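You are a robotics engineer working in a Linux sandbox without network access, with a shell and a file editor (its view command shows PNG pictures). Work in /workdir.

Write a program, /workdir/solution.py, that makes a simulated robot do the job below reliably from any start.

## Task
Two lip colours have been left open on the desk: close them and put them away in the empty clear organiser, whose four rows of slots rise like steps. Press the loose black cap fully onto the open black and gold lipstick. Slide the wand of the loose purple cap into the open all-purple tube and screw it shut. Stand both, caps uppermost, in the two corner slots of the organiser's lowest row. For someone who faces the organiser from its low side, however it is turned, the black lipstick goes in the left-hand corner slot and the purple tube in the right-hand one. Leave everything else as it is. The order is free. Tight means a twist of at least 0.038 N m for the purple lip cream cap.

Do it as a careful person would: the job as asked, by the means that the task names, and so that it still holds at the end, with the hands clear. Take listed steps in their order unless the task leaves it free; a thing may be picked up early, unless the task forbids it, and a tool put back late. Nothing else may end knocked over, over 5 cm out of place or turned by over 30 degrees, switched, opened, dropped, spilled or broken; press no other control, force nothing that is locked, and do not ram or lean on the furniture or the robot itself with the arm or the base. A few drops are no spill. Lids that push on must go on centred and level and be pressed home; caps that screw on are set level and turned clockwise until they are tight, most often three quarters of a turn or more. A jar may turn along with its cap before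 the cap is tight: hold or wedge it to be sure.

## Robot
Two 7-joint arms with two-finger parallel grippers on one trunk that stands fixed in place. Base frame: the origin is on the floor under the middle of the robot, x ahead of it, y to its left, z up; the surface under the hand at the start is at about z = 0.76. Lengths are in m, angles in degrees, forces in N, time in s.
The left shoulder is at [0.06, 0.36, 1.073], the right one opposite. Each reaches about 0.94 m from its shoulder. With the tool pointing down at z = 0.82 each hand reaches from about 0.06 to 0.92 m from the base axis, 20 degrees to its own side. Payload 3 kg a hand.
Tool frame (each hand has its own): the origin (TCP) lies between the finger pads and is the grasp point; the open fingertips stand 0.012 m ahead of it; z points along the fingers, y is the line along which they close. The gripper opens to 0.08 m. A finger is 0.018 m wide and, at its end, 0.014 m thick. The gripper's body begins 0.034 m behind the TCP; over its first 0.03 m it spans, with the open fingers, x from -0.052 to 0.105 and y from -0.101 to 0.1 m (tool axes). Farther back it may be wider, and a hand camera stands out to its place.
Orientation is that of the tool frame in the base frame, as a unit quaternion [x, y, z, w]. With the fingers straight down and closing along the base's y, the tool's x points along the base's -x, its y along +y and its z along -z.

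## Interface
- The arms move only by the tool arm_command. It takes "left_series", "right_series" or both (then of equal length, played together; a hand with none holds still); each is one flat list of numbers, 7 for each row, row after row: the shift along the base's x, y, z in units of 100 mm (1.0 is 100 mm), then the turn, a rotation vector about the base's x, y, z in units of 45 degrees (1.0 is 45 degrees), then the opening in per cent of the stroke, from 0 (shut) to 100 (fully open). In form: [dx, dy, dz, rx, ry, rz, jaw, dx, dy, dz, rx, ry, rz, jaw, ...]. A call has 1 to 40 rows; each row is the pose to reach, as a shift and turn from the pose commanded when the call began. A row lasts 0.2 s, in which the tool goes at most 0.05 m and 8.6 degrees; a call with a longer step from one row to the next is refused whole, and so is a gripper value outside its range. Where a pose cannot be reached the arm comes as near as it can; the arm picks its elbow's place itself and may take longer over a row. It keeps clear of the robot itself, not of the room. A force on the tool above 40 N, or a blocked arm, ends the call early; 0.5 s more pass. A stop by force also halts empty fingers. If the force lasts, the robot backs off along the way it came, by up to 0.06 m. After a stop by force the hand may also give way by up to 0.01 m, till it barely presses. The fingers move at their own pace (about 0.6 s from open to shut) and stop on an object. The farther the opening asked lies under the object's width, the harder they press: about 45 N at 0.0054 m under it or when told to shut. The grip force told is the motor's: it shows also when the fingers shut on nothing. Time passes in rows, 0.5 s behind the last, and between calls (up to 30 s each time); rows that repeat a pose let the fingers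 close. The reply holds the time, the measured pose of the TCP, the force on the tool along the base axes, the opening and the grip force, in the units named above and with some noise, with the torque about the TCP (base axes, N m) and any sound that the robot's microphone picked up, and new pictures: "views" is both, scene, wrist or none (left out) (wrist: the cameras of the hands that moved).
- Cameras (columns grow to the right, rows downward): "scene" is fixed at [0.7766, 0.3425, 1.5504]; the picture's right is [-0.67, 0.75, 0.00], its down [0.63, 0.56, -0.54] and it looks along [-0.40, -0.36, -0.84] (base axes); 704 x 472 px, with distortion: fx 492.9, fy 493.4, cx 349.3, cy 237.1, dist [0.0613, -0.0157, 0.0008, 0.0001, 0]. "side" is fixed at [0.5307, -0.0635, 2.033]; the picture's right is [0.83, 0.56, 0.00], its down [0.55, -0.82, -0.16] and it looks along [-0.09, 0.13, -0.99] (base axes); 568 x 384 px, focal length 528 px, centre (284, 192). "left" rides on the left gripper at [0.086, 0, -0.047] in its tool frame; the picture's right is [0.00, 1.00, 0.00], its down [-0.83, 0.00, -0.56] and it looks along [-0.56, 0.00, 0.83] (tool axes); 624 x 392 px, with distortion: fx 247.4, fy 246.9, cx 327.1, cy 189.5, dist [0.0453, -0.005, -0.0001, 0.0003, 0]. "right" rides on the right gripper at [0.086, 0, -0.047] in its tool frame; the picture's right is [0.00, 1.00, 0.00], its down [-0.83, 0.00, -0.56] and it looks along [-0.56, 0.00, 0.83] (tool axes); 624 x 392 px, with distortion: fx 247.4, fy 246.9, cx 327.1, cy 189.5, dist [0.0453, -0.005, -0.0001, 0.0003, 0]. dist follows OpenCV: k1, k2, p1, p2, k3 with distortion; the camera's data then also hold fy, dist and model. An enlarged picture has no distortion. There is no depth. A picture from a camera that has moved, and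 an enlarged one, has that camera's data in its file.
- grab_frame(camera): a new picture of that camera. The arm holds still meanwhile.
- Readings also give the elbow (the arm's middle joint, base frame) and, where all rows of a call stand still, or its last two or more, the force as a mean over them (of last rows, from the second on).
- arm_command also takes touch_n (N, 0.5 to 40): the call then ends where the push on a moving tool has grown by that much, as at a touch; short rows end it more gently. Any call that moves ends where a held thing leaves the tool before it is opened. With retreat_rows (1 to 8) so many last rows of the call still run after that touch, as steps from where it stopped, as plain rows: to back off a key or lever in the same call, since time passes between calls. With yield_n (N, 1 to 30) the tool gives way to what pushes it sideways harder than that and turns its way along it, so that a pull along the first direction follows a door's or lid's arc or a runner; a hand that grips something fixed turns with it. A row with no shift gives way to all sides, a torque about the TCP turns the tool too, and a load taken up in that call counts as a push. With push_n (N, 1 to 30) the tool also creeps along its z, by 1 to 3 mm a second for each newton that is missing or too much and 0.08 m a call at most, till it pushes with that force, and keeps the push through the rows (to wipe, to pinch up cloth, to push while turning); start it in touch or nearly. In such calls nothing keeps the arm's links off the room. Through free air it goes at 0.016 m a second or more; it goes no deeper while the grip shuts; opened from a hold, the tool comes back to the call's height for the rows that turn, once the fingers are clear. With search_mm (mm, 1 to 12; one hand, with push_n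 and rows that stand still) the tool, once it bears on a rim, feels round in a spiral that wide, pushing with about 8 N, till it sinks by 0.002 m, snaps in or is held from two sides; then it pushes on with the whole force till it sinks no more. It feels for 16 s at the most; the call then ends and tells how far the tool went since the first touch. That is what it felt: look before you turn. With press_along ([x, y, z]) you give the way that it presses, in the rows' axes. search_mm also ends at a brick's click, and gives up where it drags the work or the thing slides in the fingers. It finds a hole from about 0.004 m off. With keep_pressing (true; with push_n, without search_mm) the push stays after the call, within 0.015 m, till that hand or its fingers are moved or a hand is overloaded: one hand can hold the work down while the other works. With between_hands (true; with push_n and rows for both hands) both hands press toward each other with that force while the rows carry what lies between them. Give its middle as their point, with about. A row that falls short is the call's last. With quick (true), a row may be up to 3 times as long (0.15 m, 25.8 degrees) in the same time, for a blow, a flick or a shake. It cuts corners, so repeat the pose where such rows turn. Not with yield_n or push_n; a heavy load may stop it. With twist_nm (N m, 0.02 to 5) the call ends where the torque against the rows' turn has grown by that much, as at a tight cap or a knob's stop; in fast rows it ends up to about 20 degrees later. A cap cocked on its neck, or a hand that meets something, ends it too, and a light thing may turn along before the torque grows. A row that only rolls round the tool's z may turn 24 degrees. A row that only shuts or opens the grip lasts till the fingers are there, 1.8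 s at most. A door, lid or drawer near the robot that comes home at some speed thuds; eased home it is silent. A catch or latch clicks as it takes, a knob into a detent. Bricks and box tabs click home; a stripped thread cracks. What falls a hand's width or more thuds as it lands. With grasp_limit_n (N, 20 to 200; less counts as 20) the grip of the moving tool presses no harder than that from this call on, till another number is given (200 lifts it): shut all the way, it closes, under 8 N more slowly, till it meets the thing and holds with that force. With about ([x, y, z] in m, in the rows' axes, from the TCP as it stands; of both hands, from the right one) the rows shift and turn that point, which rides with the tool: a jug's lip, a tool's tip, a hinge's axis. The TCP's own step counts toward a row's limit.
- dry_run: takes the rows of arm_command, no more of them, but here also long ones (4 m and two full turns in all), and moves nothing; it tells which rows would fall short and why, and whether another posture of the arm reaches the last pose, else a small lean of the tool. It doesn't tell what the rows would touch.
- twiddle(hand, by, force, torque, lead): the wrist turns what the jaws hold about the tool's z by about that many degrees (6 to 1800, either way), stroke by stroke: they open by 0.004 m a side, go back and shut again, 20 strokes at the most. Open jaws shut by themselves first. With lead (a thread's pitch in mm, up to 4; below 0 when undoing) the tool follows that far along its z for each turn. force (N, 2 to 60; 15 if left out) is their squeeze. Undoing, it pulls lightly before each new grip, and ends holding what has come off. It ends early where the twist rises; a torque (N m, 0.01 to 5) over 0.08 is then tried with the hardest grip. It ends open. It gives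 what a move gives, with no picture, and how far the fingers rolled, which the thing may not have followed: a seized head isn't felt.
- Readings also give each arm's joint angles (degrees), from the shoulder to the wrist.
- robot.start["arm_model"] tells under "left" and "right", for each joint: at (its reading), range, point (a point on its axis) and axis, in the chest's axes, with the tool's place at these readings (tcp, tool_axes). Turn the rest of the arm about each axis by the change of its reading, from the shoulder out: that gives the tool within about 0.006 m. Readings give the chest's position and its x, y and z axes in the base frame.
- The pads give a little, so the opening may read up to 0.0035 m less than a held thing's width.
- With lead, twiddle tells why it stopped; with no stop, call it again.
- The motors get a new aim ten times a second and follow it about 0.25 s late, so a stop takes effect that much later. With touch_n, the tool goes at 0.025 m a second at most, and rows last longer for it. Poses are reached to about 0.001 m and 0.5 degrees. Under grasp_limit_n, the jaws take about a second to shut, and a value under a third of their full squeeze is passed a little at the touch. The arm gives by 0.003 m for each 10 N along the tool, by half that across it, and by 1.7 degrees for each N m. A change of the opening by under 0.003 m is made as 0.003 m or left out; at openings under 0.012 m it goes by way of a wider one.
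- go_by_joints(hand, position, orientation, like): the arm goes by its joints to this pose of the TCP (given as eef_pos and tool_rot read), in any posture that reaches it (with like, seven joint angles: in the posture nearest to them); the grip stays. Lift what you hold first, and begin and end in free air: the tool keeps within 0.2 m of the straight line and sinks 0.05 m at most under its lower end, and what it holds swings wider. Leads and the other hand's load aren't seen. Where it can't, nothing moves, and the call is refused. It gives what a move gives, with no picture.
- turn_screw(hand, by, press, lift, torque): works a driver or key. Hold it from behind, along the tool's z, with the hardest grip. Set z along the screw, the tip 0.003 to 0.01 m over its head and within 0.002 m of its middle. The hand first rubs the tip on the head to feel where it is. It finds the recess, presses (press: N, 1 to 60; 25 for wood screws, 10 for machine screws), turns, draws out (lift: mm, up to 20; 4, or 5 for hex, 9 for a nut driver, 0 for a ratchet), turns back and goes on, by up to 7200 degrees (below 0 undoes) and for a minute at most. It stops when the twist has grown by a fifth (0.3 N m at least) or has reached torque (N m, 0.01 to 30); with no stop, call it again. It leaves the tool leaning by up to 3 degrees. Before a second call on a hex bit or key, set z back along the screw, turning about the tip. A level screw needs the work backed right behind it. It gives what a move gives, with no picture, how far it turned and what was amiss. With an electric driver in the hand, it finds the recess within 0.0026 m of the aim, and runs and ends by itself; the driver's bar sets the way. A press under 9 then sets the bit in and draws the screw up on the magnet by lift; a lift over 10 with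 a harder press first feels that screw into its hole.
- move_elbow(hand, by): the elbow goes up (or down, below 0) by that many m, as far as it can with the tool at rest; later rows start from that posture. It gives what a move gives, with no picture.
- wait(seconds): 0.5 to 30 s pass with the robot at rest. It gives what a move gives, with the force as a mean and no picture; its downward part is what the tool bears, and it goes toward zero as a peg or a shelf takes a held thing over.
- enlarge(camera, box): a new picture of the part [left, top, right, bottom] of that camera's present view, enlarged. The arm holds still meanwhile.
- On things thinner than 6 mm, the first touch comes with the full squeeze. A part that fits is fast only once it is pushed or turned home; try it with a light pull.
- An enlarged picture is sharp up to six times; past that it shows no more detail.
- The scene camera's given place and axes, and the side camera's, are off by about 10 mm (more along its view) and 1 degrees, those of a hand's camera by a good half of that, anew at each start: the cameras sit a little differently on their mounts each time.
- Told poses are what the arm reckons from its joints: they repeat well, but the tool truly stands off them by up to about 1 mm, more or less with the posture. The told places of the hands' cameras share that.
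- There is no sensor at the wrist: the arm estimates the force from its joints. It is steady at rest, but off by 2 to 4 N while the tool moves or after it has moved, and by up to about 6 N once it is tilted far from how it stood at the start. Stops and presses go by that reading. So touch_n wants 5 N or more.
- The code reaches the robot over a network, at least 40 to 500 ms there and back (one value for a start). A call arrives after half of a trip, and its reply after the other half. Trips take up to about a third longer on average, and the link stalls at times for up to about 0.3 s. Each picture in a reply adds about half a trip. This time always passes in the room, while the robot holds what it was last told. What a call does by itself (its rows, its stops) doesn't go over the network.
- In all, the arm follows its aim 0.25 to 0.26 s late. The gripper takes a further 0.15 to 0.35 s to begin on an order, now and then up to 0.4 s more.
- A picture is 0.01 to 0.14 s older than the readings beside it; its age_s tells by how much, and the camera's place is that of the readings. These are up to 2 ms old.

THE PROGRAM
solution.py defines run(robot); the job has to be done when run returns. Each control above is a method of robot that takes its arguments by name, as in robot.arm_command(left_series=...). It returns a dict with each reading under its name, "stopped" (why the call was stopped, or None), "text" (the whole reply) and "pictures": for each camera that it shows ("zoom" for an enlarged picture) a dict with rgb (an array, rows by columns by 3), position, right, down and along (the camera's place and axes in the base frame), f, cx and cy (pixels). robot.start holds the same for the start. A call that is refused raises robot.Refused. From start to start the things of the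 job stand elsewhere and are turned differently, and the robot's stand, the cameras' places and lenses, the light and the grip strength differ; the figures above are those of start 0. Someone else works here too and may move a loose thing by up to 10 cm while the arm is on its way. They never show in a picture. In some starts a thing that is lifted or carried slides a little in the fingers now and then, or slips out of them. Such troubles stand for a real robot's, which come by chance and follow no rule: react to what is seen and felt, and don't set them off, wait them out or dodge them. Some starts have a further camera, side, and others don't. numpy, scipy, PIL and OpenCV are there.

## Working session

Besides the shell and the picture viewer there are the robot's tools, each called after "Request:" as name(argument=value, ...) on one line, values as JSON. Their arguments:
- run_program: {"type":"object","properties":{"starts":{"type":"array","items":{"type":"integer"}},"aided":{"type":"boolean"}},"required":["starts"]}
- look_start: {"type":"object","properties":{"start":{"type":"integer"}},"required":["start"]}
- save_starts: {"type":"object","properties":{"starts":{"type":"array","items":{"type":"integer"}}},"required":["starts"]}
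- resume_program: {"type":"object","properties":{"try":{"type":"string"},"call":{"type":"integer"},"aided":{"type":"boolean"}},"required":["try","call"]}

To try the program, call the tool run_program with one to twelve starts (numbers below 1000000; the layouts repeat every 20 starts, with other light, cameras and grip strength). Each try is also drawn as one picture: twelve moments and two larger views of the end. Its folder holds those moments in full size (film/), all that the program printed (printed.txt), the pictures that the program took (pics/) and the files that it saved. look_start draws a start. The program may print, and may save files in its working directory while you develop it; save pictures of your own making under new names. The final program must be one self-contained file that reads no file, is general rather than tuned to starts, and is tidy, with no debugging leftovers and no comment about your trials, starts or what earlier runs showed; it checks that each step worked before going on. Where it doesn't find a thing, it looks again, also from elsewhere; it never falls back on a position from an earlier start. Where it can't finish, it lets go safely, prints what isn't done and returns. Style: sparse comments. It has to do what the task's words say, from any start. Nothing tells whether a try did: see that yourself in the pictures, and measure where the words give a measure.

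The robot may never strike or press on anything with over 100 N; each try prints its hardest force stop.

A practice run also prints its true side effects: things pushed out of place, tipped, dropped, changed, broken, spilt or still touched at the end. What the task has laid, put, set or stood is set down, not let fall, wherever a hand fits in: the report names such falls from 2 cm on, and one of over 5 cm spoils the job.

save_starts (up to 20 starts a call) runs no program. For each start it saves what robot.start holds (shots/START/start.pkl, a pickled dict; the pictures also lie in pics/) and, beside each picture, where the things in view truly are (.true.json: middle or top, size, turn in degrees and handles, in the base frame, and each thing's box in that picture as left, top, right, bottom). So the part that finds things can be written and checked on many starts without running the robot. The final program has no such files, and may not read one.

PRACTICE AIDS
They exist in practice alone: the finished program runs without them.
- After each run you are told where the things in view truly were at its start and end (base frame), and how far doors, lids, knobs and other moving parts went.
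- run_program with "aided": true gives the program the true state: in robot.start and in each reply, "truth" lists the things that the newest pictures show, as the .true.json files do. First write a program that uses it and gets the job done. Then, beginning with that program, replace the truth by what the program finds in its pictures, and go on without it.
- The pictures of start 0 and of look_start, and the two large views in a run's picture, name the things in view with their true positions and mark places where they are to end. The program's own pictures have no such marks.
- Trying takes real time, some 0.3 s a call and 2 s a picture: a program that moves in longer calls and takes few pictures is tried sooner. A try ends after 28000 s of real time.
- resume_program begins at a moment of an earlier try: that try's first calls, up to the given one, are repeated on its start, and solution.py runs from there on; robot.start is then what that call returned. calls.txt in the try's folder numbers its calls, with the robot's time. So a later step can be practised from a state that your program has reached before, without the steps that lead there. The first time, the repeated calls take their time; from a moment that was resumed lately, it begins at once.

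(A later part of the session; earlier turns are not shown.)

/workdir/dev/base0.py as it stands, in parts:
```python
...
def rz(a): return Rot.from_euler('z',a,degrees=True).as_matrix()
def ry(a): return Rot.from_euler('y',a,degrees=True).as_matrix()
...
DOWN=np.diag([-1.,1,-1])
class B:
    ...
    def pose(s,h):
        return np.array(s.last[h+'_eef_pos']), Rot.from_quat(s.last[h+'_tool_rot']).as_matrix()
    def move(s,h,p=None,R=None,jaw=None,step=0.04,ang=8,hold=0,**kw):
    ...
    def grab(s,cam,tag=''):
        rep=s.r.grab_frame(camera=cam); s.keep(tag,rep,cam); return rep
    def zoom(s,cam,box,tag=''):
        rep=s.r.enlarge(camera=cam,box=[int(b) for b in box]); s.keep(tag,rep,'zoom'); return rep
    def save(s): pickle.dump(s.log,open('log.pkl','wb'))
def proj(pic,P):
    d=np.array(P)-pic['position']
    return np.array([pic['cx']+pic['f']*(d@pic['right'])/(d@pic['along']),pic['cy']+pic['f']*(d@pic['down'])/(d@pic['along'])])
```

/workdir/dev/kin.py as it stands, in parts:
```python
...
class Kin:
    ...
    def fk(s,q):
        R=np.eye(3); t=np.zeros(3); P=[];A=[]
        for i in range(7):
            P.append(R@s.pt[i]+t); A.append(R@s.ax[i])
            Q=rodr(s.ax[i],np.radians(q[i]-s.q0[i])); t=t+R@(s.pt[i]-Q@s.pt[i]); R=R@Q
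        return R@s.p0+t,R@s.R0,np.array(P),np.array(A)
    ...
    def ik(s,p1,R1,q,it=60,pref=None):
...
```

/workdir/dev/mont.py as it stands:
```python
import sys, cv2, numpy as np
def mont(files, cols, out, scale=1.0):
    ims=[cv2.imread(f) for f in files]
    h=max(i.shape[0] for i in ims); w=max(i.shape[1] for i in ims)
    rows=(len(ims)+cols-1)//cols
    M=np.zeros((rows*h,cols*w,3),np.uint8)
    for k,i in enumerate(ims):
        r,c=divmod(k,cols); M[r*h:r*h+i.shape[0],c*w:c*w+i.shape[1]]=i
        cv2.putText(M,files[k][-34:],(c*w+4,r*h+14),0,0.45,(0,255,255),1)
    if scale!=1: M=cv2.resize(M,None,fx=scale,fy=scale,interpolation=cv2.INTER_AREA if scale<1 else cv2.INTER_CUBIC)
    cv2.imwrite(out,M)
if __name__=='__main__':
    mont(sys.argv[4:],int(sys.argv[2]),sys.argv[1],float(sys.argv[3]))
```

```bash
cd /workdir; python3 - <<'E'
import pickle,numpy as np
from scipy.spatial.transform import Rotation as Rot
for r in pickle.load(open('runs/002_start0/log.pkl','rb')):
    if 'left_eef_pos' in r: print(r['tag'], r.keys()); break
print([ (r['tag'],list(r.keys())) for r in pickle.load(open('runs/002_start0/log.pkl','rb'))][:2])
E
cat > dev/search2.py <<'E'
import sys; sys.path.insert(0,'dev')
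from kin import *
from multiprocessing import Pool
st=pickle.load(open('shots/0/start.pkl','rb'))
K={h:Kin(st,h) for h in ('left','right')}
def grip(a,r,phi):
    f=np.radians(phi); z=a*np.sin(f)-r*np.cos(f); x=a*np.cos(f)+r*np.sin(f)
    return np.c_[x,np.cross(z,x),z]
def best(h,p,R,skip7=False):
    out=[]
    for j7 in ((-160,60) if not skip7 else (-45,)):
        q=K[h].q0.copy(); q[6]=j7; q[5]=90
        r=K[h].ik(p,R,q,30,pref=np.r_[K[h].q0[:4],0,90,-45])
        if r[1]<1e-3:
            P=K[h].fk(r[0])[2]; q=r[0]; lim=K[h].lim
            m=np.minimum(q-lim[:,0],lim[:,1]-q)
            if skip7: m=m[:6]
            out.append((min(m.min()/35,r[3]/0.13,(P[4][2]-0.76)/0.17,1.2),np.round(q).astype(int)))
    return max(out,key=lambda o:o[0]) if out else (-1,None)
rolls=list(range(-180,180,20))
def job(arg):
    el,az,x=arg
    P=np.array([x,0,0.92])
    a=np.array([np.cos(np.radians(az))*np.cos(np.radians(el)),np.sin(np.radians(az))*np.cos(np.radians(el)),np.sin(np.radians(el))])
    up=np.array([0,0,1.])-a*a[2]; up/=np.linalg.norm(up); fw=np.cross(a,up)
    rr=[up*np.cos(np.radians(r))+fw*np.sin(np.radians(r)) for r in rolls]
    ax=max([best('right',P+a*0.03,grip(-a,r,90),True) for r in rr[::6]],key=lambda o:o[0])
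    if ax[0]<0.5: return (-1,arg)
    L=[best('left',P-a*0.04,grip(a,r,30)) for r in rr]
    R=[best('right',P+a*0.05,grip(-a,r,30)) for r in rr]
    c=[(min(L[i][0],R[(i+d)%18][0],ax[0]),arg,rolls[i],rolls[(i+d)%18],L[i],R[(i+d)%18],ax) for i in range(18) for d in (-5,5)]
    return max(c,key=lambda o:o[0])
if __name__=='__main__':
    res=Pool(2).map(job,[(el,az,x) for el in (0,20,40,60,80) for az in range(-180,180,30) for x in (0.45,0.55)])
    res.sort(key=lambda o:-o[0])
    for r in res[:25]: print(round(r[0],2),r[1:4],*[(round(k[0],2),k[1].tolist()) for k in r[4:]])
E
OMP_NUM_THREADS=1 timeout 550 python3 dev/search2.py
```

```text
[('tube top', ['stopped', 'text', 'taken', 'truth', 'pic', 'tag']), ('tube topz', ['stopped', 'text', '4.09 times; it has an f, cx and cy of its own', 'truth', 'pic', 'tag'])]
1.11 ((40, -60, 0.45), -60, -160) (1.2, [4, 29, 13, 132, 85, 84, 62]) (np.float64(1.11), [-9, 49, 28, 103, 59, 108, -158]) (np.float64(1.15), [28, 12, -1, 128, 60, 62, 106])
1.06 ((40, -30, 0.45), 60, 160) (np.float64(1.11), [43, 29, 25, 135, -100, 99, -61]) (np.float64(1.13), [-4, 47, 22, 104, 67, 108, -128]) (np.float64(1.06), [17, 24, 11, 110, 37, 80, -20])
1.01 ((20, -30, 0.45), 80, -20) (1.2, [49, 31, 21, 129, -89, 103, -89]) (np.float64(1.01), [38, 20, -1, 109, 4, 71, 73]) (np.float64(1.03), [28, 36, -7, 99, 52, 102, 93])
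1.01 ((60, 0, 0.45), 40, 140) (np.float64(1.09), [51, 41, 19, 119, -88, 110, -40]) (np.float64(1.03), [3, 40, 22, 99, 50, 101, -119]) (np.float64(1.01), [39, 21, -3, 107, 18, 78, 87])
1.0 ((60, -60, 0.45), -40, -140) (np.float64(1.07), [0, 32, 18, 136, 100, 84, 30]) (np.float64(1.0), [-4, 43, 30, 97, 40, 104, -156]) (np.float64(1.0), [22, 8, 13, 131, 40, 47, 5])
0.99 ((0, -30, 0.45), 100, 0) (1.2, [53, 33, 17, 128, -89, 109, -115]) (np.float64(1.06), [25, 20, 5, 115, 27, 64, 44]) (np.float64(0.99), [23, 48, -5, 91, 59, 118, 93])
0.97 ((40, -60, 0.55), -80, -180) (np.float64(0.97), [2, 51, 12, 100, 74, 103, 83]) (np.float64(1.04), [-8, 53, 24, 96, 73, 104, -140]) (np.float64(1.07), [31, 26, -10, 108, 58, 71, 108])
0.97 ((20, -60, 0.55), 100, 0) (np.float64(0.97), [55, 35, -2, 133, -125, 100, -86]) (np.float64(1.04), [36, 19, -7, 114, 16, 48, 79]) (np.float64(1.08), [20, 34, -4, 104, 68, 86, 101])
0.96 ((60, -30, 0.45), 60, 160) (np.float64(0.96), [50, 39, 19, 128, -102, 112, -43]) (np.float64(1.15), [1, 34, 19, 111, 62, 96, -133]) (np.float64(1.09), [38, 15, -5, 118, 31, 65, 105])
0.96 ((0, 120, 0.45), -80, 20) (np.float64(0.99), [60, 44, 4, 93, -60, 107, 50]) (np.float64(0.96), [38, 28, 19, 102, -27, 84, -57]) (np.float64(1.04), [62, 45, 6, 96, -62, 115, 28])
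0.96 ((40, 120, 0.45), -80, 20) (np.float64(0.96), [65, 56, 0, 87, -68, 120, 16]) (np.float64(1.02), [23, 16, 21, 115, 7, 65, -91]) (np.float64(1.06), [44, 23, 17, 112, -48, 83, 24])
0.95 ((20, 120, 0.45), -80, 20) (np.float64(0.95), [63, 51, 1, 88, -63, 115, 33]) (np.float64(0.99), [30, 21, 21, 110, -12, 71, -72]) (np.float64(1.06), [54, 34, 12, 103, -56, 100, 28])
0.95 ((60, 60, 0.45), -60, 40) (np.float64(0.96), [58, 37, 10, 130, -108, 104, 12]) (np.float64(1.05), [23, 11, 11, 126, 50, 53, -90]) (np.float64(0.95), [40, 25, 7, 101, -9, 84, 50])
0.95 ((60, 30, 0.45), 0, 100) (1.2, [53, 36, 17, 122, -88, 101, -23]) (np.float64(1.06), [13, 30, 12, 104, 50, 92, -107]) (np.float64(0.95), [39, 25, 1, 100, 5, 84, 69])
0.94 ((60, 90, 0.45), -40, 60) (np.float64(1.04), [61, 51, 7, 95, -69, 116, -11]) (np.float64(0.94), [15, 30, 21, 98, 23, 91, -106]) (np.float64(1.01), [39, 21, 12, 108, -23, 77, 32])
0.93 ((0, -60, 0.55), 100, 0) (np.float64(0.93), [48, 26, 3, 138, -131, 89, -108]) (np.float64(1.03), [24, 23, 0, 112, 37, 55, 60]) (np.float64(1.07), [11, 44, 2, 99, 75, 99, 97])
0.92 ((20, -60, 0.45), 100, 0) (np.float64(0.92), [56, 33, 10, 142, -115, 111, -85]) (np.float64(0.98), [30, 7, 6, 132, 14, 41, 85]) (1.2, [9, 21, 11, 125, 68, 76, -144])
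0.92 ((60, -30, 0.55), 40, 140) (np.float64(1.03), [38, 34, 14, 131, -128, 93, -36]) (np.float64(1.11), [11, 35, 4, 103, 76, 91, -120]) (np.float64(0.92), [20, 29, 9, 98, 22, 72, -11])
0.91 ((40, 90, 0.45), -80, 20) (np.float64(1.0), [61, 43, 8, 114, -91, 109, 27]) (np.float64(1.03), [24, 15, 18, 118, 16, 57, -70]) (np.float64(0.91), [49, 34, 8, 92, -30, 99, 34])
0.89 ((40, -90, 0.55), -40, -140) (np.float64(1.05), [8, 42, 8, 101, 64, 90, 67]) (np.float64(1.04), [-11, 49, 27, 99, 64, 99, -169]) (np.float64(0.89), [16, 15, 11, 126, 76, 42, -5])
0.88 ((0, 150, 0.45), 100, 0) (np.float64(0.88), [7, 57, 20, 83, 53, 113, -52]) (np.float64(1.02), [28, 10, 27, 132, -50, 48, -58]) (1.2, [52, 31, 19, 123, -87, 102, 34])
0.88 ((40, 0, 0.45), 20, 120) (np.float64(1.08), [29, 23, 36, 136, -96, 82, -43]) (np.float64(1.13), [9, 37, 10, 106, 67, 100, -102]) (np.float64(0.88), [38, 35, -8, 89, 27, 101, 84])
0.88 ((60, -60, 0.55), -60, -160) (np.float64(0.92), [-2, 49, 18, 106, 80, 94, 54]) (np.float64(0.88), [-5, 51, 26, 85, 51, 102, -141]) (np.float64(1.01), [20, 20, 8, 113, 34, 54, 6])
0.87 ((20, -180, 0.55), 100, 0) (np.float64(0.87), [-2, 59, 20, 90, 78, 101, -40]) (np.float64(0.88), [19, 12, 21, 127, -19, 35, -126]) (np.float64(1.07), [25, 16, 22, 134, -120, 56, 28])
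0.86 ((60, 90, 0.55), -60, 40) (np.float64(0.9), [59, 52, 0, 97, -89, 105, -5]) (np.float64(0.86), [13, 33, 18, 91, 25, 79, -99]) (np.float64(0.86), [40, 32, 5, 91, -24, 81, 23])
```

```bash
cd /workdir; cat dev/base0.py > solution.py; cat >> solution.py <<'E'
def run(robot):
    b=B(robot)
    def info(tag):
        b.log[-1]['state']={k:v for k,v in b.last.items() if k not in('pictures','truth')}
    Rr=rz(90)@ry(-55.7)@DOWN
    b.move('left',[0.5,0.2,0.93],DOWN)
    b.move('right',[0.5,-0.2,1.05],rz(90)@DOWN)
    b.move('right',[0.5,-0.12,1.04],Rr,hold=2)
    for yaw in (0,-90,-180):
        b.move('left',[0.5,0.2,0.93],rz(yaw)@DOWN,hold=2)
        rep=b.grab('right','hand%d'%yaw); info(0); print(rep['text'])
        u=proj(rep['pictures']['right'],[0.5,0.2,1.0])
        b.zoom('right',[u[0]-104,u[1]-65,u[0]+104,u[1]+65],'handz'); info(0)
        u=proj(rep['pictures']['right'],[0.5,0.2,0.94])
        b.zoom('right',[u[0]-52,u[1]-32,u[0]+52,u[1]+32],'handz'); info(0)
    for jaw in (100,40,0):
        b.move('left',jaw=jaw,hold=4)
        b.zoom('left',[170,220,480,392],'fing%d'%jaw); info(0)
    b.save()
E
```

```text
(no output)
```

Request:
run_program(starts=[1])

```text
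start 1: the program ran to its end; ended at 22 s after 21 calls; force stops 0; side effects: none; picture: runs/003_start1/film.png
truly, at the start (base frame, m): black lipstick middle [0.548, 0.164, 0.773], turned -66.0 degrees; front row first slot top [0.603, 0.043, 0.763], turned -90.0 degrees; purple lip cream middle [0.437, -0.12, 0.768], turned -90.0 degrees; front row sixth slot top [0.603, -0.082, 0.763], turned -90.0 degrees; highlighter middle [0.644, 0.252, 0.767], turned 92.0 degrees; black lipstick sleeve middle [0.548, 0.164, 0.8], turned to -0.0 degrees (shut 0.0, open 360.0); highlighter middle [0.65, 0.226, 0.767], turned 87.0 degrees; black lipstick bullet middle [0.548, 0.164, 0.799], slid to -0.0 (shut 0.0, open 0.011); sponge middle [0.57, 0.37, 0.773]; green highlighter cap middle [0.69, 0.253, 0.767], turned 92.0 degrees; highlighter middle [0.656, 0.2, 0.767], turned 82.0 degrees; pink highlighter cap middle [0.696, 0.223, 0.767], turned 87.0 degrees; yellow highlighter cap middle [0.701, 0.193, 0.767], turned 82.0 degrees; small white dish middle [0.73, 0.37, 0.775], turned -90.0 degrees; black lipstick cap middle [0.45, 0.18, 0.784], turned -90.0 degrees; white earphone case lid middle [0.8, 0.175, 0.781], turned to -0.0 degrees (shut 0.0, open 115.0)
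truly, at the end (base frame, m): black lipstick middle [0.548, 0.164, 0.773], turned -66.0 degrees; front row first slot top [0.603, 0.043, 0.763], turned -90.0 degrees; purple lip cream middle [0.437, -0.12, 0.768], turned -90.0 degrees; front row sixth slot top [0.603, -0.082, 0.763], turned -90.0 degrees; black lipstick sleeve middle [0.548, 0.164, 0.8], turned to -0.0 degrees (shut 0.0, open 360.0); black lipstick bullet middle [0.548, 0.164, 0.799], slid to -0.0 (shut 0.0, open 0.011); black lipstick cap middle [0.45, 0.18, 0.784], turned -90.0 degrees; highlighter middle [0.65, 0.226, 0.767], turned 87.0 degrees; highlighter middle [0.644, 0.252, 0.767], turned 92.0 degrees; highlighter middle [0.656, 0.2, 0.767], turned 82.0 degrees; sponge middle [0.57, 0.37, 0.773]; green highlighter cap middle [0.69, 0.253, 0.767], turned 92.0 degrees; pink highlighter cap middle [0.696, 0.223, 0.767], turned 87.0 degrees; yellow highlighter cap middle [0.701, 0.193, 0.767], turned 82.0 degrees; clear lipstick organiser middle [0.64, -0.02, 0.791], turned -90.0 degrees; purple lip cream cap middle [0.407, -0.22, 0.768], turned -90.0 degrees
truly, parts that move: black lipstick sleeve turns from 0 (shut) to 360 (open) degrees: -0 at the start, -0 to -0 on the way, -0 at the end; black lipstick bullet slides from 0 (shut) to 11 (open) mm: -0 at the start, -0 to -0 on the way, -0 at the end; white earphone case lid turns from 0 (shut) to 115 (open) degrees: -0 at the start, -0 to -0 on the way, -0 at the end
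left at [0.4993 0.2    0.9294] err [-0.7  0.  -0.6] 0.16 [11.6, -0.6, 8.4, 142.9, 0.0, 37.6, 20.0] F [0.4, -1.4, 1.6] gap 0.08
right at [ 0.5    -0.2     1.0501] err [0.  0.  0.1] 0.4 [18.9, -12.2, 1.1, 135.5, 0.0, 56.7, -69.9] F [0.1, -0.6, -1.5] gap 0.08
right at [ 0.4999 -0.1202  1.0399] err [-0.1 -0.2 -0.1] 0.49 [28.6, -7.5, -13.8, 140.3, 70.1, 56.6, -122.5] F [0.5, -0.1, -1.8] gap 0.08
left at [0.4998 0.2003 0.9306] err [-0.2  0.3  0.6] 0.11 [11.6, -0.7, 8.4, 142.8, 0.2, 37.9, 19.8] F [-0.1, -1.7, 1.2] gap 0.08
taken
left at [0.5007 0.1999 0.9301] err [ 0.7 -0.1  0.1] 0.3 [12.0, -0.4, 8.0, 142.4, 0.1, 38.1, -69.9] F [-0.3, -1.1, -0.8] gap 0.08
taken
left at [0.5    0.1997 0.9299] err [ 0.  -0.3 -0.1] 0.26 [12.4, -0.5, 7.5, 142.7, 0.6, 37.8, -160.5] F [0.1, -1.1, -0.3] gap 0.08
taken
left at [0.5    0.1997 0.9299] err [0. 0. 0.] 0.11 [12.4, -0.5, 7.5, 142.7, 0.6, 37.8, -160.5] F [0.0, -1.2, -0.3] gap 0.08
left at [0.5    0.1997 0.9299] err [0. 0. 0.] 0.0 [12.4, -0.5, 7.5, 142.7, 0.6, 37.8, -160.5] F [0.1, -1.3, -0.2] gap 0.0317
left at [0.5    0.1997 0.9299] err [0. 0. 0.] 0.0 [12.4, -0.5, 7.5, 142.7, 0.6, 37.8, -160.5] F [0.1, -1.2, -0.3] gap 0.0
```

```bash
cd /workdir; P=runs/003_start1/pics; ls $P/*zoom.png; python3 dev/mont.py pics/a.png 2 1 $(ls $P/*zoom.png | head -8)
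```

```text
runs/003_start1/pics/007_zoom.png
runs/003_start1/pics/008_zoom.png
runs/003_start1/pics/011_zoom.png
runs/003_start1/pics/012_zoom.png
runs/003_start1/pics/016_zoom.png
runs/003_start1/pics/017_zoom.png
runs/003_start1/pics/019_zoom.png
runs/003_start1/pics/021_zoom.png
runs/003_start1/pics/024_zoom.png
```

View /workdir/pics/a.png

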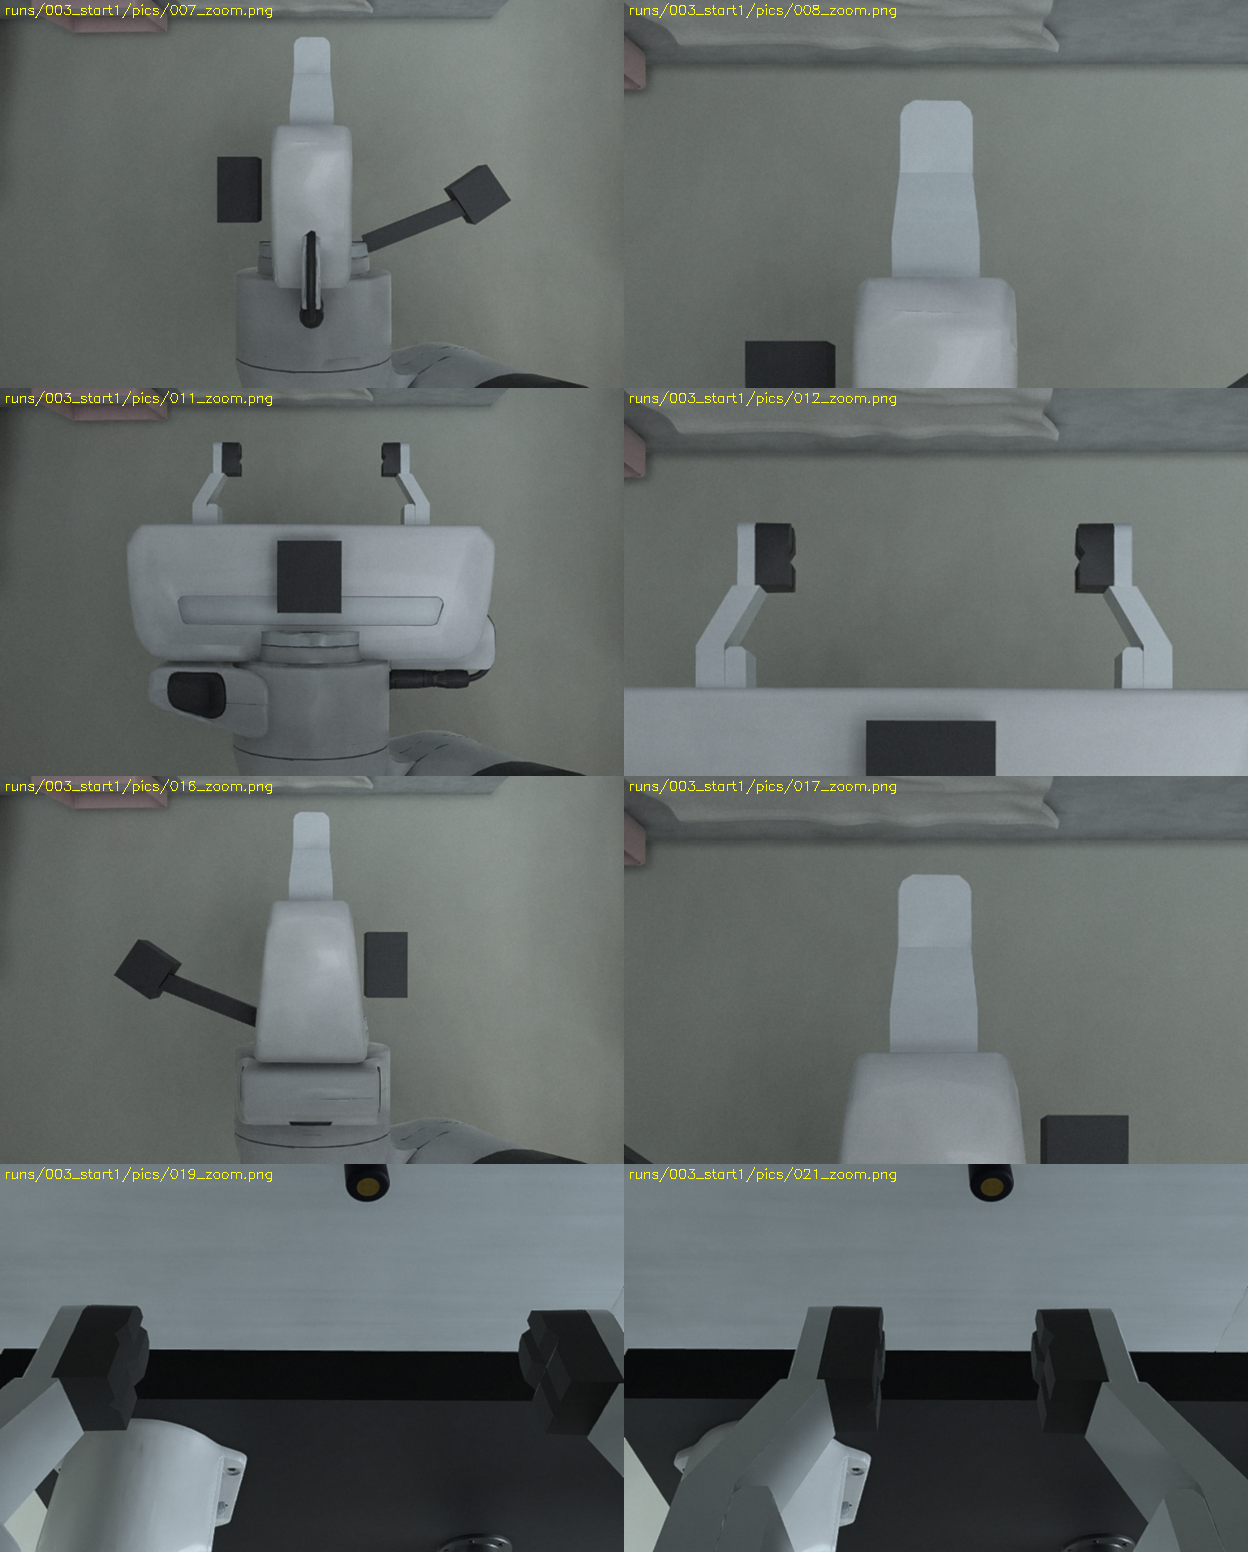

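```bash
cd /workdir; cat > dev/search3.py <<'E'
import sys; sys.path.insert(0,'dev')
from search2 import *
rolls=list(range(-90,91,15))
def job(arg):
    el,az,x=arg
    P=np.array([x,0,0.89])
    a=np.array([np.cos(np.radians(az))*np.cos(np.radians(el)),np.sin(np.radians(az))*np.cos(np.radians(el)),np.sin(np.radians(el))])
    up=np.array([0,0,1.])-a*a[2]; up/=np.linalg.norm(up); fw=np.cross(a,up)
    rr=[up*np.cos(np.radians(r))+fw*np.sin(np.radians(r)) for r in rolls]
    ax=min([max([best('right',P+a*d,grip(-a,r,90),True) for r in (up,-up,fw)],key=lambda o:o[0]) for d in (0.0,0.13)],key=lambda o:o[0])
    if ax[0]<0.5: return [(-1,arg)]
    L=[best('left',P,grip(a,r,30)) for r in rr]
    return [(min(L[i][0],ax[0]),arg,rolls[i],L[i],ax) for i in range(len(rolls))]
if __name__=='__main__':
    res=Pool(2).map(job,[(el,az,x) for el in (30,45,60) for az in range(-180,180,30) for x in (0.45,0.55)])
    tab={}
    for rs in res:
        for r in rs:
            if r[0]>0: tab.setdefault((r[1][0],r[1][1],r[2]),[]).append(r)
    tab=[(min(r[0] for r in v),k,v) for k,v in tab.items() if len(v)==2]
    tab.sort(key=lambda o:-o[0])
    for s,k,v in tab[:40]: print(round(s,2),k,*[(v[i][3][1].tolist(),v[i][4][1].tolist()) for i in (0,1)])
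E
OMP_NUM_THREADS=1 timeout 550 python3 dev/search3.py
```

```text
1.03 (45, -60, -60) ([3, 34, 16, 126, 86, 85, 59], [23, 17, 9, 129, 59, 51, 46]) ([1, 44, 16, 108, 81, 85, 68], [16, 22, 0, 105, 46, 73, 53])
1.03 (45, -60, -45) ([4, 27, 18, 134, 98, 74, 49], [23, 17, 9, 129, 59, 51, 46]) ([2, 37, 18, 117, 90, 73, 57], [16, 22, 0, 105, 46, 73, 53])
1.02 (30, -60, -60) ([7, 29, 14, 128, 85, 77, 73], [18, 22, 9, 126, 68, 64, 36]) ([6, 39, 13, 110, 79, 79, 82], [9, 31, 1, 101, 55, 83, 46])
1.02 (30, -60, -45) ([9, 21, 16, 135, 94, 64, 64], [18, 22, 9, 126, 68, 64, 36]) ([7, 32, 15, 118, 86, 64, 73], [9, 31, 1, 101, 55, 83, 46])
0.99 (30, -60, -30) ([12, 16, 18, 139, 108, 51, 53], [18, 22, 9, 126, 68, 64, 36]) ([9, 26, 17, 123, 96, 50, 61], [9, 31, 1, 101, 55, 83, 46])
0.97 (45, -60, -30) ([7, 21, 19, 140, 113, 65, 37], [23, 17, 9, 129, 59, 51, 46]) ([3, 31, 20, 124, 103, 62, 45], [16, 22, 0, 105, 46, 73, 53])
0.95 (30, -60, 90) ([55, 35, 9, 136, -117, 105, -75], [18, 22, 9, 126, 68, 64, 36]) ([55, 38, -2, 126, -125, 95, -76], [9, 31, 1, 101, 55, 83, 46])
0.95 (45, -60, -75) ([4, 43, 15, 117, 78, 96, 67], [23, 17, 9, 129, 59, 51, 46]) ([2, 53, 15, 97, 75, 98, 78], [16, 22, 0, 105, 46, 73, 53])
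0.92 (60, -60, -60) ([1, 41, 18, 123, 85, 93, 45], [29, 14, 8, 131, 46, 41, 60]) ([-2, 51, 19, 104, 81, 93, 56], [30, 26, 1, 113, 41, 50, 61])
0.92 (60, -60, -45) ([0, 34, 19, 132, 97, 84, 35], [29, 14, 8, 131, 46, 41, 60]) ([-3, 43, 21, 114, 91, 82, 44], [30, 26, 1, 113, 41, 50, 61])
0.92 (60, -60, -30) ([1, 29, 21, 139, 112, 79, 23], [29, 14, 8, 131, 46, 41, 60]) ([-3, 38, 23, 122, 105, 74, 32], [30, 26, 1, 113, 41, 50, 61])
0.9 (45, -60, 75) ([48, 32, 15, 140, -124, 103, -56], [23, 17, 9, 129, 59, 51, 46]) ([48, 35, 3, 129, -133, 92, -57], [16, 22, 0, 105, 46, 73, 53])
0.87 (45, 120, -75) ([63, 53, 2, 93, -66, 120, 14], [45, 23, 21, 104, -43, 88, -38]) ([52, 60, 8, 80, -80, 121, 6], [45, 31, 14, 91, -46, 87, -47])
0.85 (30, -60, 75) ([43, 27, 17, 142, -126, 93, -71], [18, 22, 9, 126, 68, 64, 36]) ([44, 31, 5, 131, -134, 82, -72], [9, 31, 1, 101, 55, 83, 46])
0.85 (45, -60, -15) ([11, 17, 20, 144, 131, 58, 22], [23, 17, 9, 129, 59, 51, 46]) ([5, 26, 21, 128, 121, 53, 29], [16, 22, 0, 105, 46, 73, 53])
0.84 (60, -60, -15) ([2, 25, 24, 145, 129, 75, 10], [29, 14, 8, 131, 46, 41, 60]) ([-2, 33, 25, 128, 122, 69, 17], [30, 26, 1, 113, 41, 50, 61])
0.83 (30, 120, -90) ([65, 53, 1, 96, -69, 119, 34], [55, 35, 17, 94, -49, 102, -34]) ([61, 59, -5, 85, -76, 113, 26], [54, 41, 10, 83, -53, 98, -43])
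0.83 (30, 120, -75) ([61, 49, 3, 94, -62, 115, 27], [55, 35, 17, 94, -49, 102, -34]) ([48, 57, 12, 81, -77, 118, 20], [54, 41, 10, 83, -53, 98, -43])
0.82 (30, -60, -75) ([7, 37, 13, 121, 79, 90, 81], [18, 22, 9, 126, 68, 64, 36]) ([5, 47, 12, 101, 76, 93, 90], [9, 31, 1, 101, 55, 83, 46])
0.81 (60, -30, -75) ([-5, 42, 24, 131, 101, 92, 37], [23, 14, 6, 110, 25, 74, 48]) ([-8, 49, 25, 115, 97, 88, 47], [23, 30, 1, 86, 24, 83, 47])
0.81 (60, -30, -60) ([-6, 36, 26, 139, 115, 85, 27], [23, 14, 6, 110, 25, 74, 48]) ([-8, 43, 27, 123, 110, 79, 36], [23, 30, 1, 86, 24, 83, 47])
0.81 (60, -30, -45) ([-6, 31, 31, 145, 132, 81, 16], [23, 14, 6, 110, 25, 74, 48]) ([-8, 38, 30, 129, 125, 73, 24], [23, 30, 1, 86, 24, 83, 47])
0.81 (60, -30, 45) ([-49, -68, 115, 134, -75, 42, -33], [23, 14, 6, 110, 25, 74, 48]) ([43, 36, 11, 126, -123, 93, -40], [23, 30, 1, 86, 24, 83, 47])
0.81 (60, -30, 60) ([51, 39, 17, 126, -103, 110, -44], [23, 14, 6, 110, 25, 74, 48]) ([50, 42, 6, 117, -110, 100, -48], [23, 30, 1, 86, 24, 83, 47])
0.81 (60, -30, 75) ([58, 46, 11, 115, -92, 117, -51], [23, 14, 6, 110, 25, 74, 48]) ([56, 50, 2, 106, -99, 108, -56], [23, 30, 1, 86, 24, 83, 47])
0.81 (30, -60, -15) ([17, 13, 19, 141, 126, 40, 37], [18, 22, 9, 126, 68, 64, 36]) ([12, 23, 19, 126, 112, 37, 45], [9, 31, 1, 101, 55, 83, 46])
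0.81 (45, -60, 90) ([57, 40, 9, 131, -113, 113, -60], [23, 17, 9, 129, 59, 51, 46]) ([57, 43, -2, 122, -121, 102, -62], [16, 22, 0, 105, 46, 73, 53])
0.8 (30, 120, -60) ([58, 47, 5, 92, -53, 112, 20], [55, 35, 17, 94, -49, 102, -34]) ([50, 56, 7, 76, -63, 113, 11], [54, 41, 10, 83, -53, 98, -43])
0.77 (60, -60, -75) ([2, 49, 17, 112, 76, 103, 55], [29, 14, 8, 131, 46, 41, 60]) ([0, 59, 18, 91, 74, 105, 66], [30, 26, 1, 113, 41, 50, 61])
0.76 (60, 120, -75) ([54, 57, 15, 93, -78, 131, 3], [36, 13, 23, 113, -32, 74, -46]) ([55, 62, 4, 82, -83, 122, -7], [36, 23, 17, 99, -35, 75, -54])
0.74 (60, -60, 75) ([-49, -73, 120, 133, -80, 52, -32], [29, 14, 8, 131, 46, 41, 60]) ([51, 41, 2, 126, -129, 102, -43], [30, 26, 1, 113, 41, 50, 61])
0.74 (45, 120, -60) ([61, 53, 3, 87, -56, 120, 7], [45, 23, 21, 104, -43, 88, -38]) ([54, 62, 3, 71, -66, 119, -3], [45, 31, 14, 91, -46, 87, -47])
0.73 (45, 120, -90) ([66, 54, 1, 98, -74, 122, 21], [45, 23, 21, 104, -43, 88, -38]) ([62, 60, -6, 87, -81, 115, 13], [45, 31, 14, 91, -46, 87, -47])
0.72 (60, 120, -60) ([59, 58, 7, 84, -64, 129, -5], [36, 13, 23, 113, -32, 74, -46]) ([57, 66, -1, 69, -71, 123, -17], [36, 23, 17, 99, -35, 75, -54])
0.71 (30, -90, -60) ([17, 40, 5, 107, 60, 97, 80], [13, -2, 4, 149, 86, 56, 39]) ([14, 53, 4, 82, 59, 104, 89], [16, 25, 12, 122, 91, 47, 39])
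0.71 (30, -90, -45) ([15, 31, 8, 117, 64, 82, 71], [13, -2, 4, 149, 86, 56, 39]) ([14, 43, 6, 96, 60, 89, 79], [16, 25, 12, 122, 91, 47, 39])
0.71 (30, -90, -30) ([14, 24, 11, 126, 72, 68, 61], [13, -2, 4, 149, 86, 56, 39]) ([13, 35, 9, 107, 65, 73, 69], [16, 25, 12, 122, 91, 47, 39])
0.71 (30, -90, -15) ([14, 18, 15, 133, 84, 55, 48], [13, -2, 4, 149, 86, 56, 39]) ([12, 29, 12, 116, 74, 58, 56], [16, 25, 12, 122, 91, 47, 39])
0.71 (30, -90, 0) ([16, 14, 17, 138, 102, 45, 31], [13, -2, 4, 149, 86, 56, 39]) ([12, 25, 16, 123, 90, 46, 39], [16, 25, 12, 122, 91, 47, 39])
0.71 (30, -90, 15) ([20, 13, 16, 141, 125, 41, 8], [13, -2, 4, 149, 86, 56, 39]) ([13, 23, 17, 126, 111, 38, 16], [16, 25, 12, 122, 91, 47, 39])
```

```bash
cd /workdir; python3 - <<'E'
import pickle,numpy as np
from scipy.spatial.transform import Rotation as Rot
for r in pickle.load(open('runs/003_start1/log.pkl','rb')):
    d=r['state']; h='left' if 'fing' in r['tag'] else 'right'; p=r['pic']
    R=Rot.from_quat(d[h+'_tool_rot']).as_matrix()
    print(r['tag'],h,(R.T@(p['position']-d[h+'_eef_pos'])).round(4),(R.T@p['along']).round(4),(R.T@p['right']).round(4),p['f'],p['cx'],p['cy'],p['rgb'].shape, d[h+'_tool_rot'])
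print(d['text'])
E
python3 dev/mont.py pics/a.png 3 0.75 shots/{1,2,3,4,5,6,7,8,9,10,11,12,13,14,15}/pics/000_left.png
```

```text
hand0 right [ 0.0849  0.0005 -0.047 ] [-5.617e-01  5.000e-04  8.274e-01] [ 6.e-04  1.e+00 -2.e-04] 247.4 327.1 189.5 (392, 624, 3) [0.625, -0.623, -0.334, -0.33]
handz right [ 0.0849  0.0005 -0.047 ] [-5.617e-01  5.000e-04  8.274e-01] [ 6.e-04  1.e+00 -2.e-04] 740.0 318.1 189.6 (388, 624, 3) [0.625, -0.623, -0.334, -0.33]
handz right [ 0.0849  0.0005 -0.047 ] [-5.617e-01  5.000e-04  8.274e-01] [ 6.e-04  1.e+00 -2.e-04] 1486.8 324.4 407.2 (388, 624, 3) [0.625, -0.623, -0.334, -0.33]
hand-90 right [ 0.0849  0.0005 -0.047 ] [-5.617e-01  5.000e-04  8.274e-01] [ 6.e-04  1.e+00 -2.e-04] 247.4 327.1 189.5 (392, 624, 3) [0.625, -0.623, -0.334, -0.33]
handz right [ 0.0849  0.0005 -0.047 ] [-5.617e-01  5.000e-04  8.274e-01] [ 6.e-04  1.e+00 -2.e-04] 740.0 318.1 189.6 (388, 624, 3) [0.625, -0.623, -0.334, -0.33]
handz right [ 0.0849  0.0005 -0.047 ] [-5.617e-01  5.000e-04  8.274e-01] [ 6.e-04  1.e+00 -2.e-04] 1486.8 324.4 407.2 (388, 624, 3) [0.625, -0.623, -0.334, -0.33]
hand-180 right [ 0.0849  0.0006 -0.047 ] [-5.617e-01  5.000e-04  8.274e-01] [ 6.e-04  1.e+00 -2.e-04] 247.4 327.1 189.5 (392, 624, 3) [0.625, -0.623, -0.334, -0.33]
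handz right [ 0.0849  0.0006 -0.047 ] [-5.617e-01  5.000e-04  8.274e-01] [ 6.e-04  1.e+00 -2.e-04] 740.0 318.1 189.6 (388, 624, 3) [0.625, -0.623, -0.334, -0.33]
handz right [ 0.0849  0.0006 -0.047 ] [-5.617e-01  5.000e-04  8.274e-01] [ 6.e-04  1.e+00 -2.e-04] 1486.8 324.4 407.2 (388, 624, 3) [0.625, -0.623, -0.334, -0.33]
fing100 left [ 0.0848  0.0006 -0.0483] [-0.5624  0.0012  0.8269] [-1.0e-04  1.0e+00 -1.5e-03] 506.4 316.1 -17.9 (388, 624, 3) [1.0, 0.001, -0.001, 0.002]
fing40 left [ 0.0848  0.0007 -0.0483] [-0.5624  0.0011  0.8269] [-2.0e-04  1.0e+00 -1.4e-03] 506.4 316.1 -17.9 (388, 624, 3) [1.0, 0.001, -0.001, 0.002]
fing0 left [ 0.0848  0.0007 -0.0483] [-0.5624  0.0011  0.8269] [-2.0e-04  1.0e+00 -1.4e-03] 506.4 316.1 -17.9 (388, 624, 3) [1.0, 0.001, -0.001, 0.002]
time: 21.7
left_eef_pos: [0.5, 0.1997, 0.9299]
left_tool_rot: [1.0, 0.001, -0.001, 0.002]
left_force: [0.1, -1.2, -0.3]
left_mean force: [0.0, -1.26, -0.3]
left_ft_torque: [0.1, -0.14, -0.01]
left_finger_gap: 0.0
left_grip_force: 19.2
left_joint angles: [12.4, -0.5, 7.5, 142.7, 0.6, 37.8, -160.5]
left_elbow: [0.135, 0.3318, 1.3899]
right_eef_pos: [0.4998, -0.1202, 1.0399]
right_tool_rot: [0.625, -0.623, -0.334, -0.33]
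right_force: [0.4, -0.3, -1.9]
right_mean force: [0.34, -0.23, -1.86]
right_ft_torque: [-0.11, -0.03, 0.22]
right_finger_gap: 0.08
right_grip_force: 0.0
right_joint angles: [28.6, -7.5, -13.8, 140.3, 70.1, 56.6, -122.5]
right_elbow: [0.103, -0.3589, 1.3968]
left joints allow a turn about the tool's z of: [40.0, -270.0]
chest position: [0.0, 0.0001, 1.0731]
chest axes: [[1.0, 0.0, 0.0], [0.0, 1.0, 0.0], [0.0, 0.0, 1.0]]
```

View /workdir/pics/a.png

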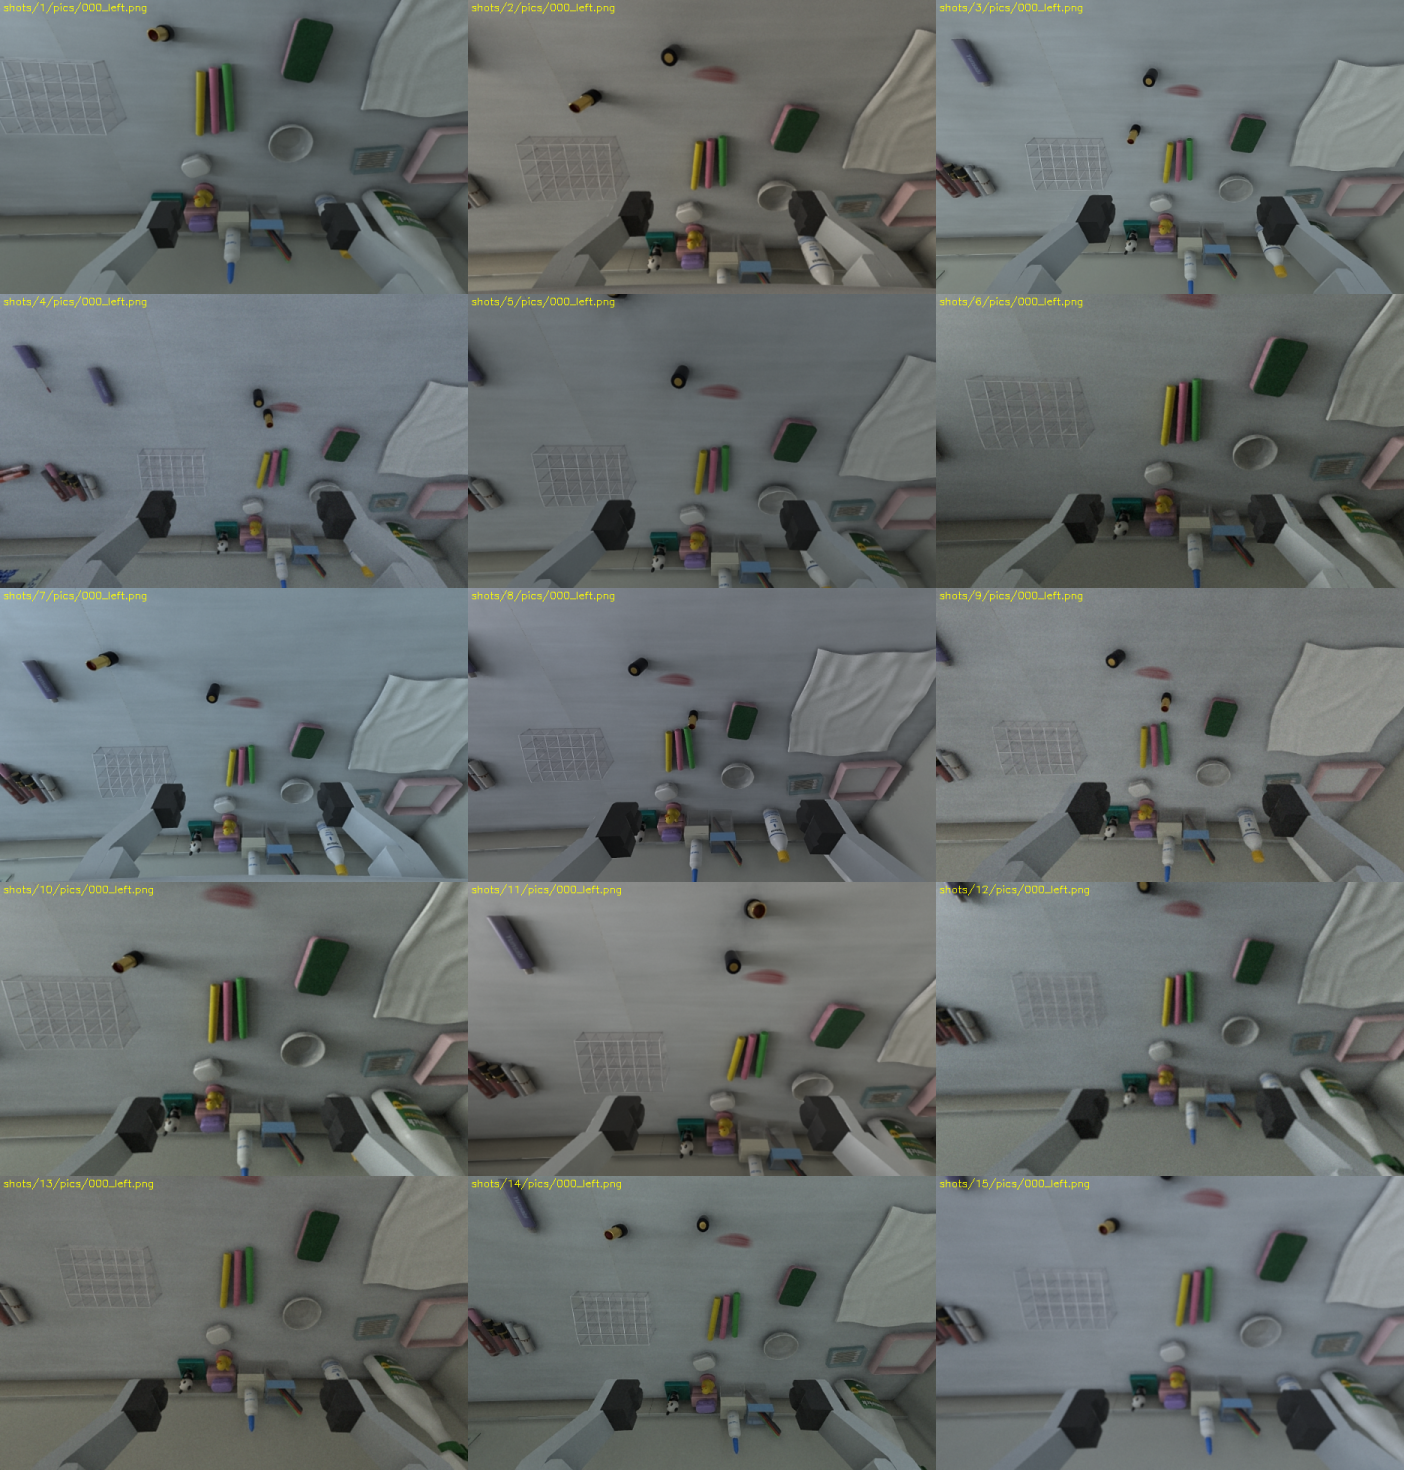

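```bash
cd /workdir; cat dev/base0.py dev/kin.py > solution.py; cat >> solution.py <<'E'
def grip(a,r,phi):
    f=np.radians(phi); z=a*np.sin(f)-r*np.cos(f); x=a*np.cos(f)+r*np.sin(f)
    return np.c_[x,np.cross(z,x),z]
def run(robot):
    b=B(robot); K={h:Kin(robot.start,h) for h in ('left','right')}
    def show(h,p1,R1,tag=''):
        p,R=b.pose(h); print(tag,'t',b.last['time'],'err',((p-p1)*1000).round(1),Rot.from_matrix(R@R1.T).as_rotvec(degrees=True).round(2),b.last[h+'_joint angles'],b.last[h+'_force'],b.last[h+'_ft_torque'])
    el,az,roll=np.radians([40,-60,-45])
    a=np.array([np.cos(az)*np.cos(el),np.sin(az)*np.cos(el),np.sin(el)])
    up=np.array([0,0,1.])-a*a[2]; up/=np.linalg.norm(up); fw=np.cross(a,up)
    r=up*np.cos(roll)+fw*np.sin(roll); P=np.array([0.48,0.0,0.94])
    def gbj(h,p,R,like):
        q,e,m,sv=K[h].ik(p,R,like,60); print('ik',q.round(0),e,m,sv)
        b.last=robot.go_by_joints(hand=h,position=[float(x) for x in p],orientation=[float(x) for x in Rot.from_matrix(R).as_quat()],like=[float(x) for x in q]); show(h,p,R,'gbj')
        print(b.last['text'][-300:], b.last['stopped'])
    b.move('right',[0.5,-0.3,1.05])
    RL=grip(a,r,30); gbj('left',P,RL,[4,30,17,127,90,76,56])
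    for k in range(2): b.last=robot.wait(seconds=0.5); show('left',P,RL,'wait')
    RR=grip(-a,-r,90); PR=P+a*0.12
    gbj('right',PR,RR,[20,20,5,118,52,62,-100])
    for k in range(2): b.last=robot.wait(seconds=0.5); show('right',PR,RR,'wait')
    def raw(h,d,rv=(0,0,0),n=1,hold=0,**kw):
        rows=[]
        for k in list(range(1,n+1))+[n]*hold: rows+=[float(x) for x in list(np.array(d)*k/n*10)+list(np.array(rv)*k/n/45)]+[100]
        b.last=robot.arm_command(**{h+'_series':rows},**kw)
    c=PR.copy()
    raw('right',[0,0,0],hold=2); show('right',c,RR,'null')
    for ax in range(3):
        for s in (1,1,1,1,1,-1,-1,-1,-1,-1):
            d=np.zeros(3); d[ax]=s*0.0002; c+=d; raw('right',d,hold=1); show('right',PR,RR,'cmd %s'%((c-PR)*1000).round(1))
    for k in range(10):
        d=-a*0.006; c+=d; raw('right',d,n=3); show('right',c,RR,'adv')
    b.last=robot.wait(seconds=1); show('right',c,RR,'wait')
    Rc=RR
    for k in range(10):
        raw('right',[0,0,0],-a*20,n=3); Rc=Rot.from_rotvec(-a*20,degrees=True).as_matrix()@Rc; show('right',c,Rc,'roll'); print('   tz',np.dot(b.last['right_ft_torque'],a).round(3))
    print(b.last['text'])
    for k in range(4):
        b.last=robot.wait(seconds=0.5); show('right',c,Rc,'wait')
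    for nm in (0.02,0.04,0.06):
        raw('right',[0,0,0],a*90,n=15,twist_nm=nm); print(nm,b.last['stopped']); show('right',c,Rc,'tw')
        raw('right',[0,0,0],-a*90,n=15,twist_nm=nm); print(nm,b.last['stopped']); show('right',c,Rc,'tw')
    b.last=robot.twiddle(hand='right',by=180,torque=0.05); print(b.last['text'])
E
```

```text
(no output)
```

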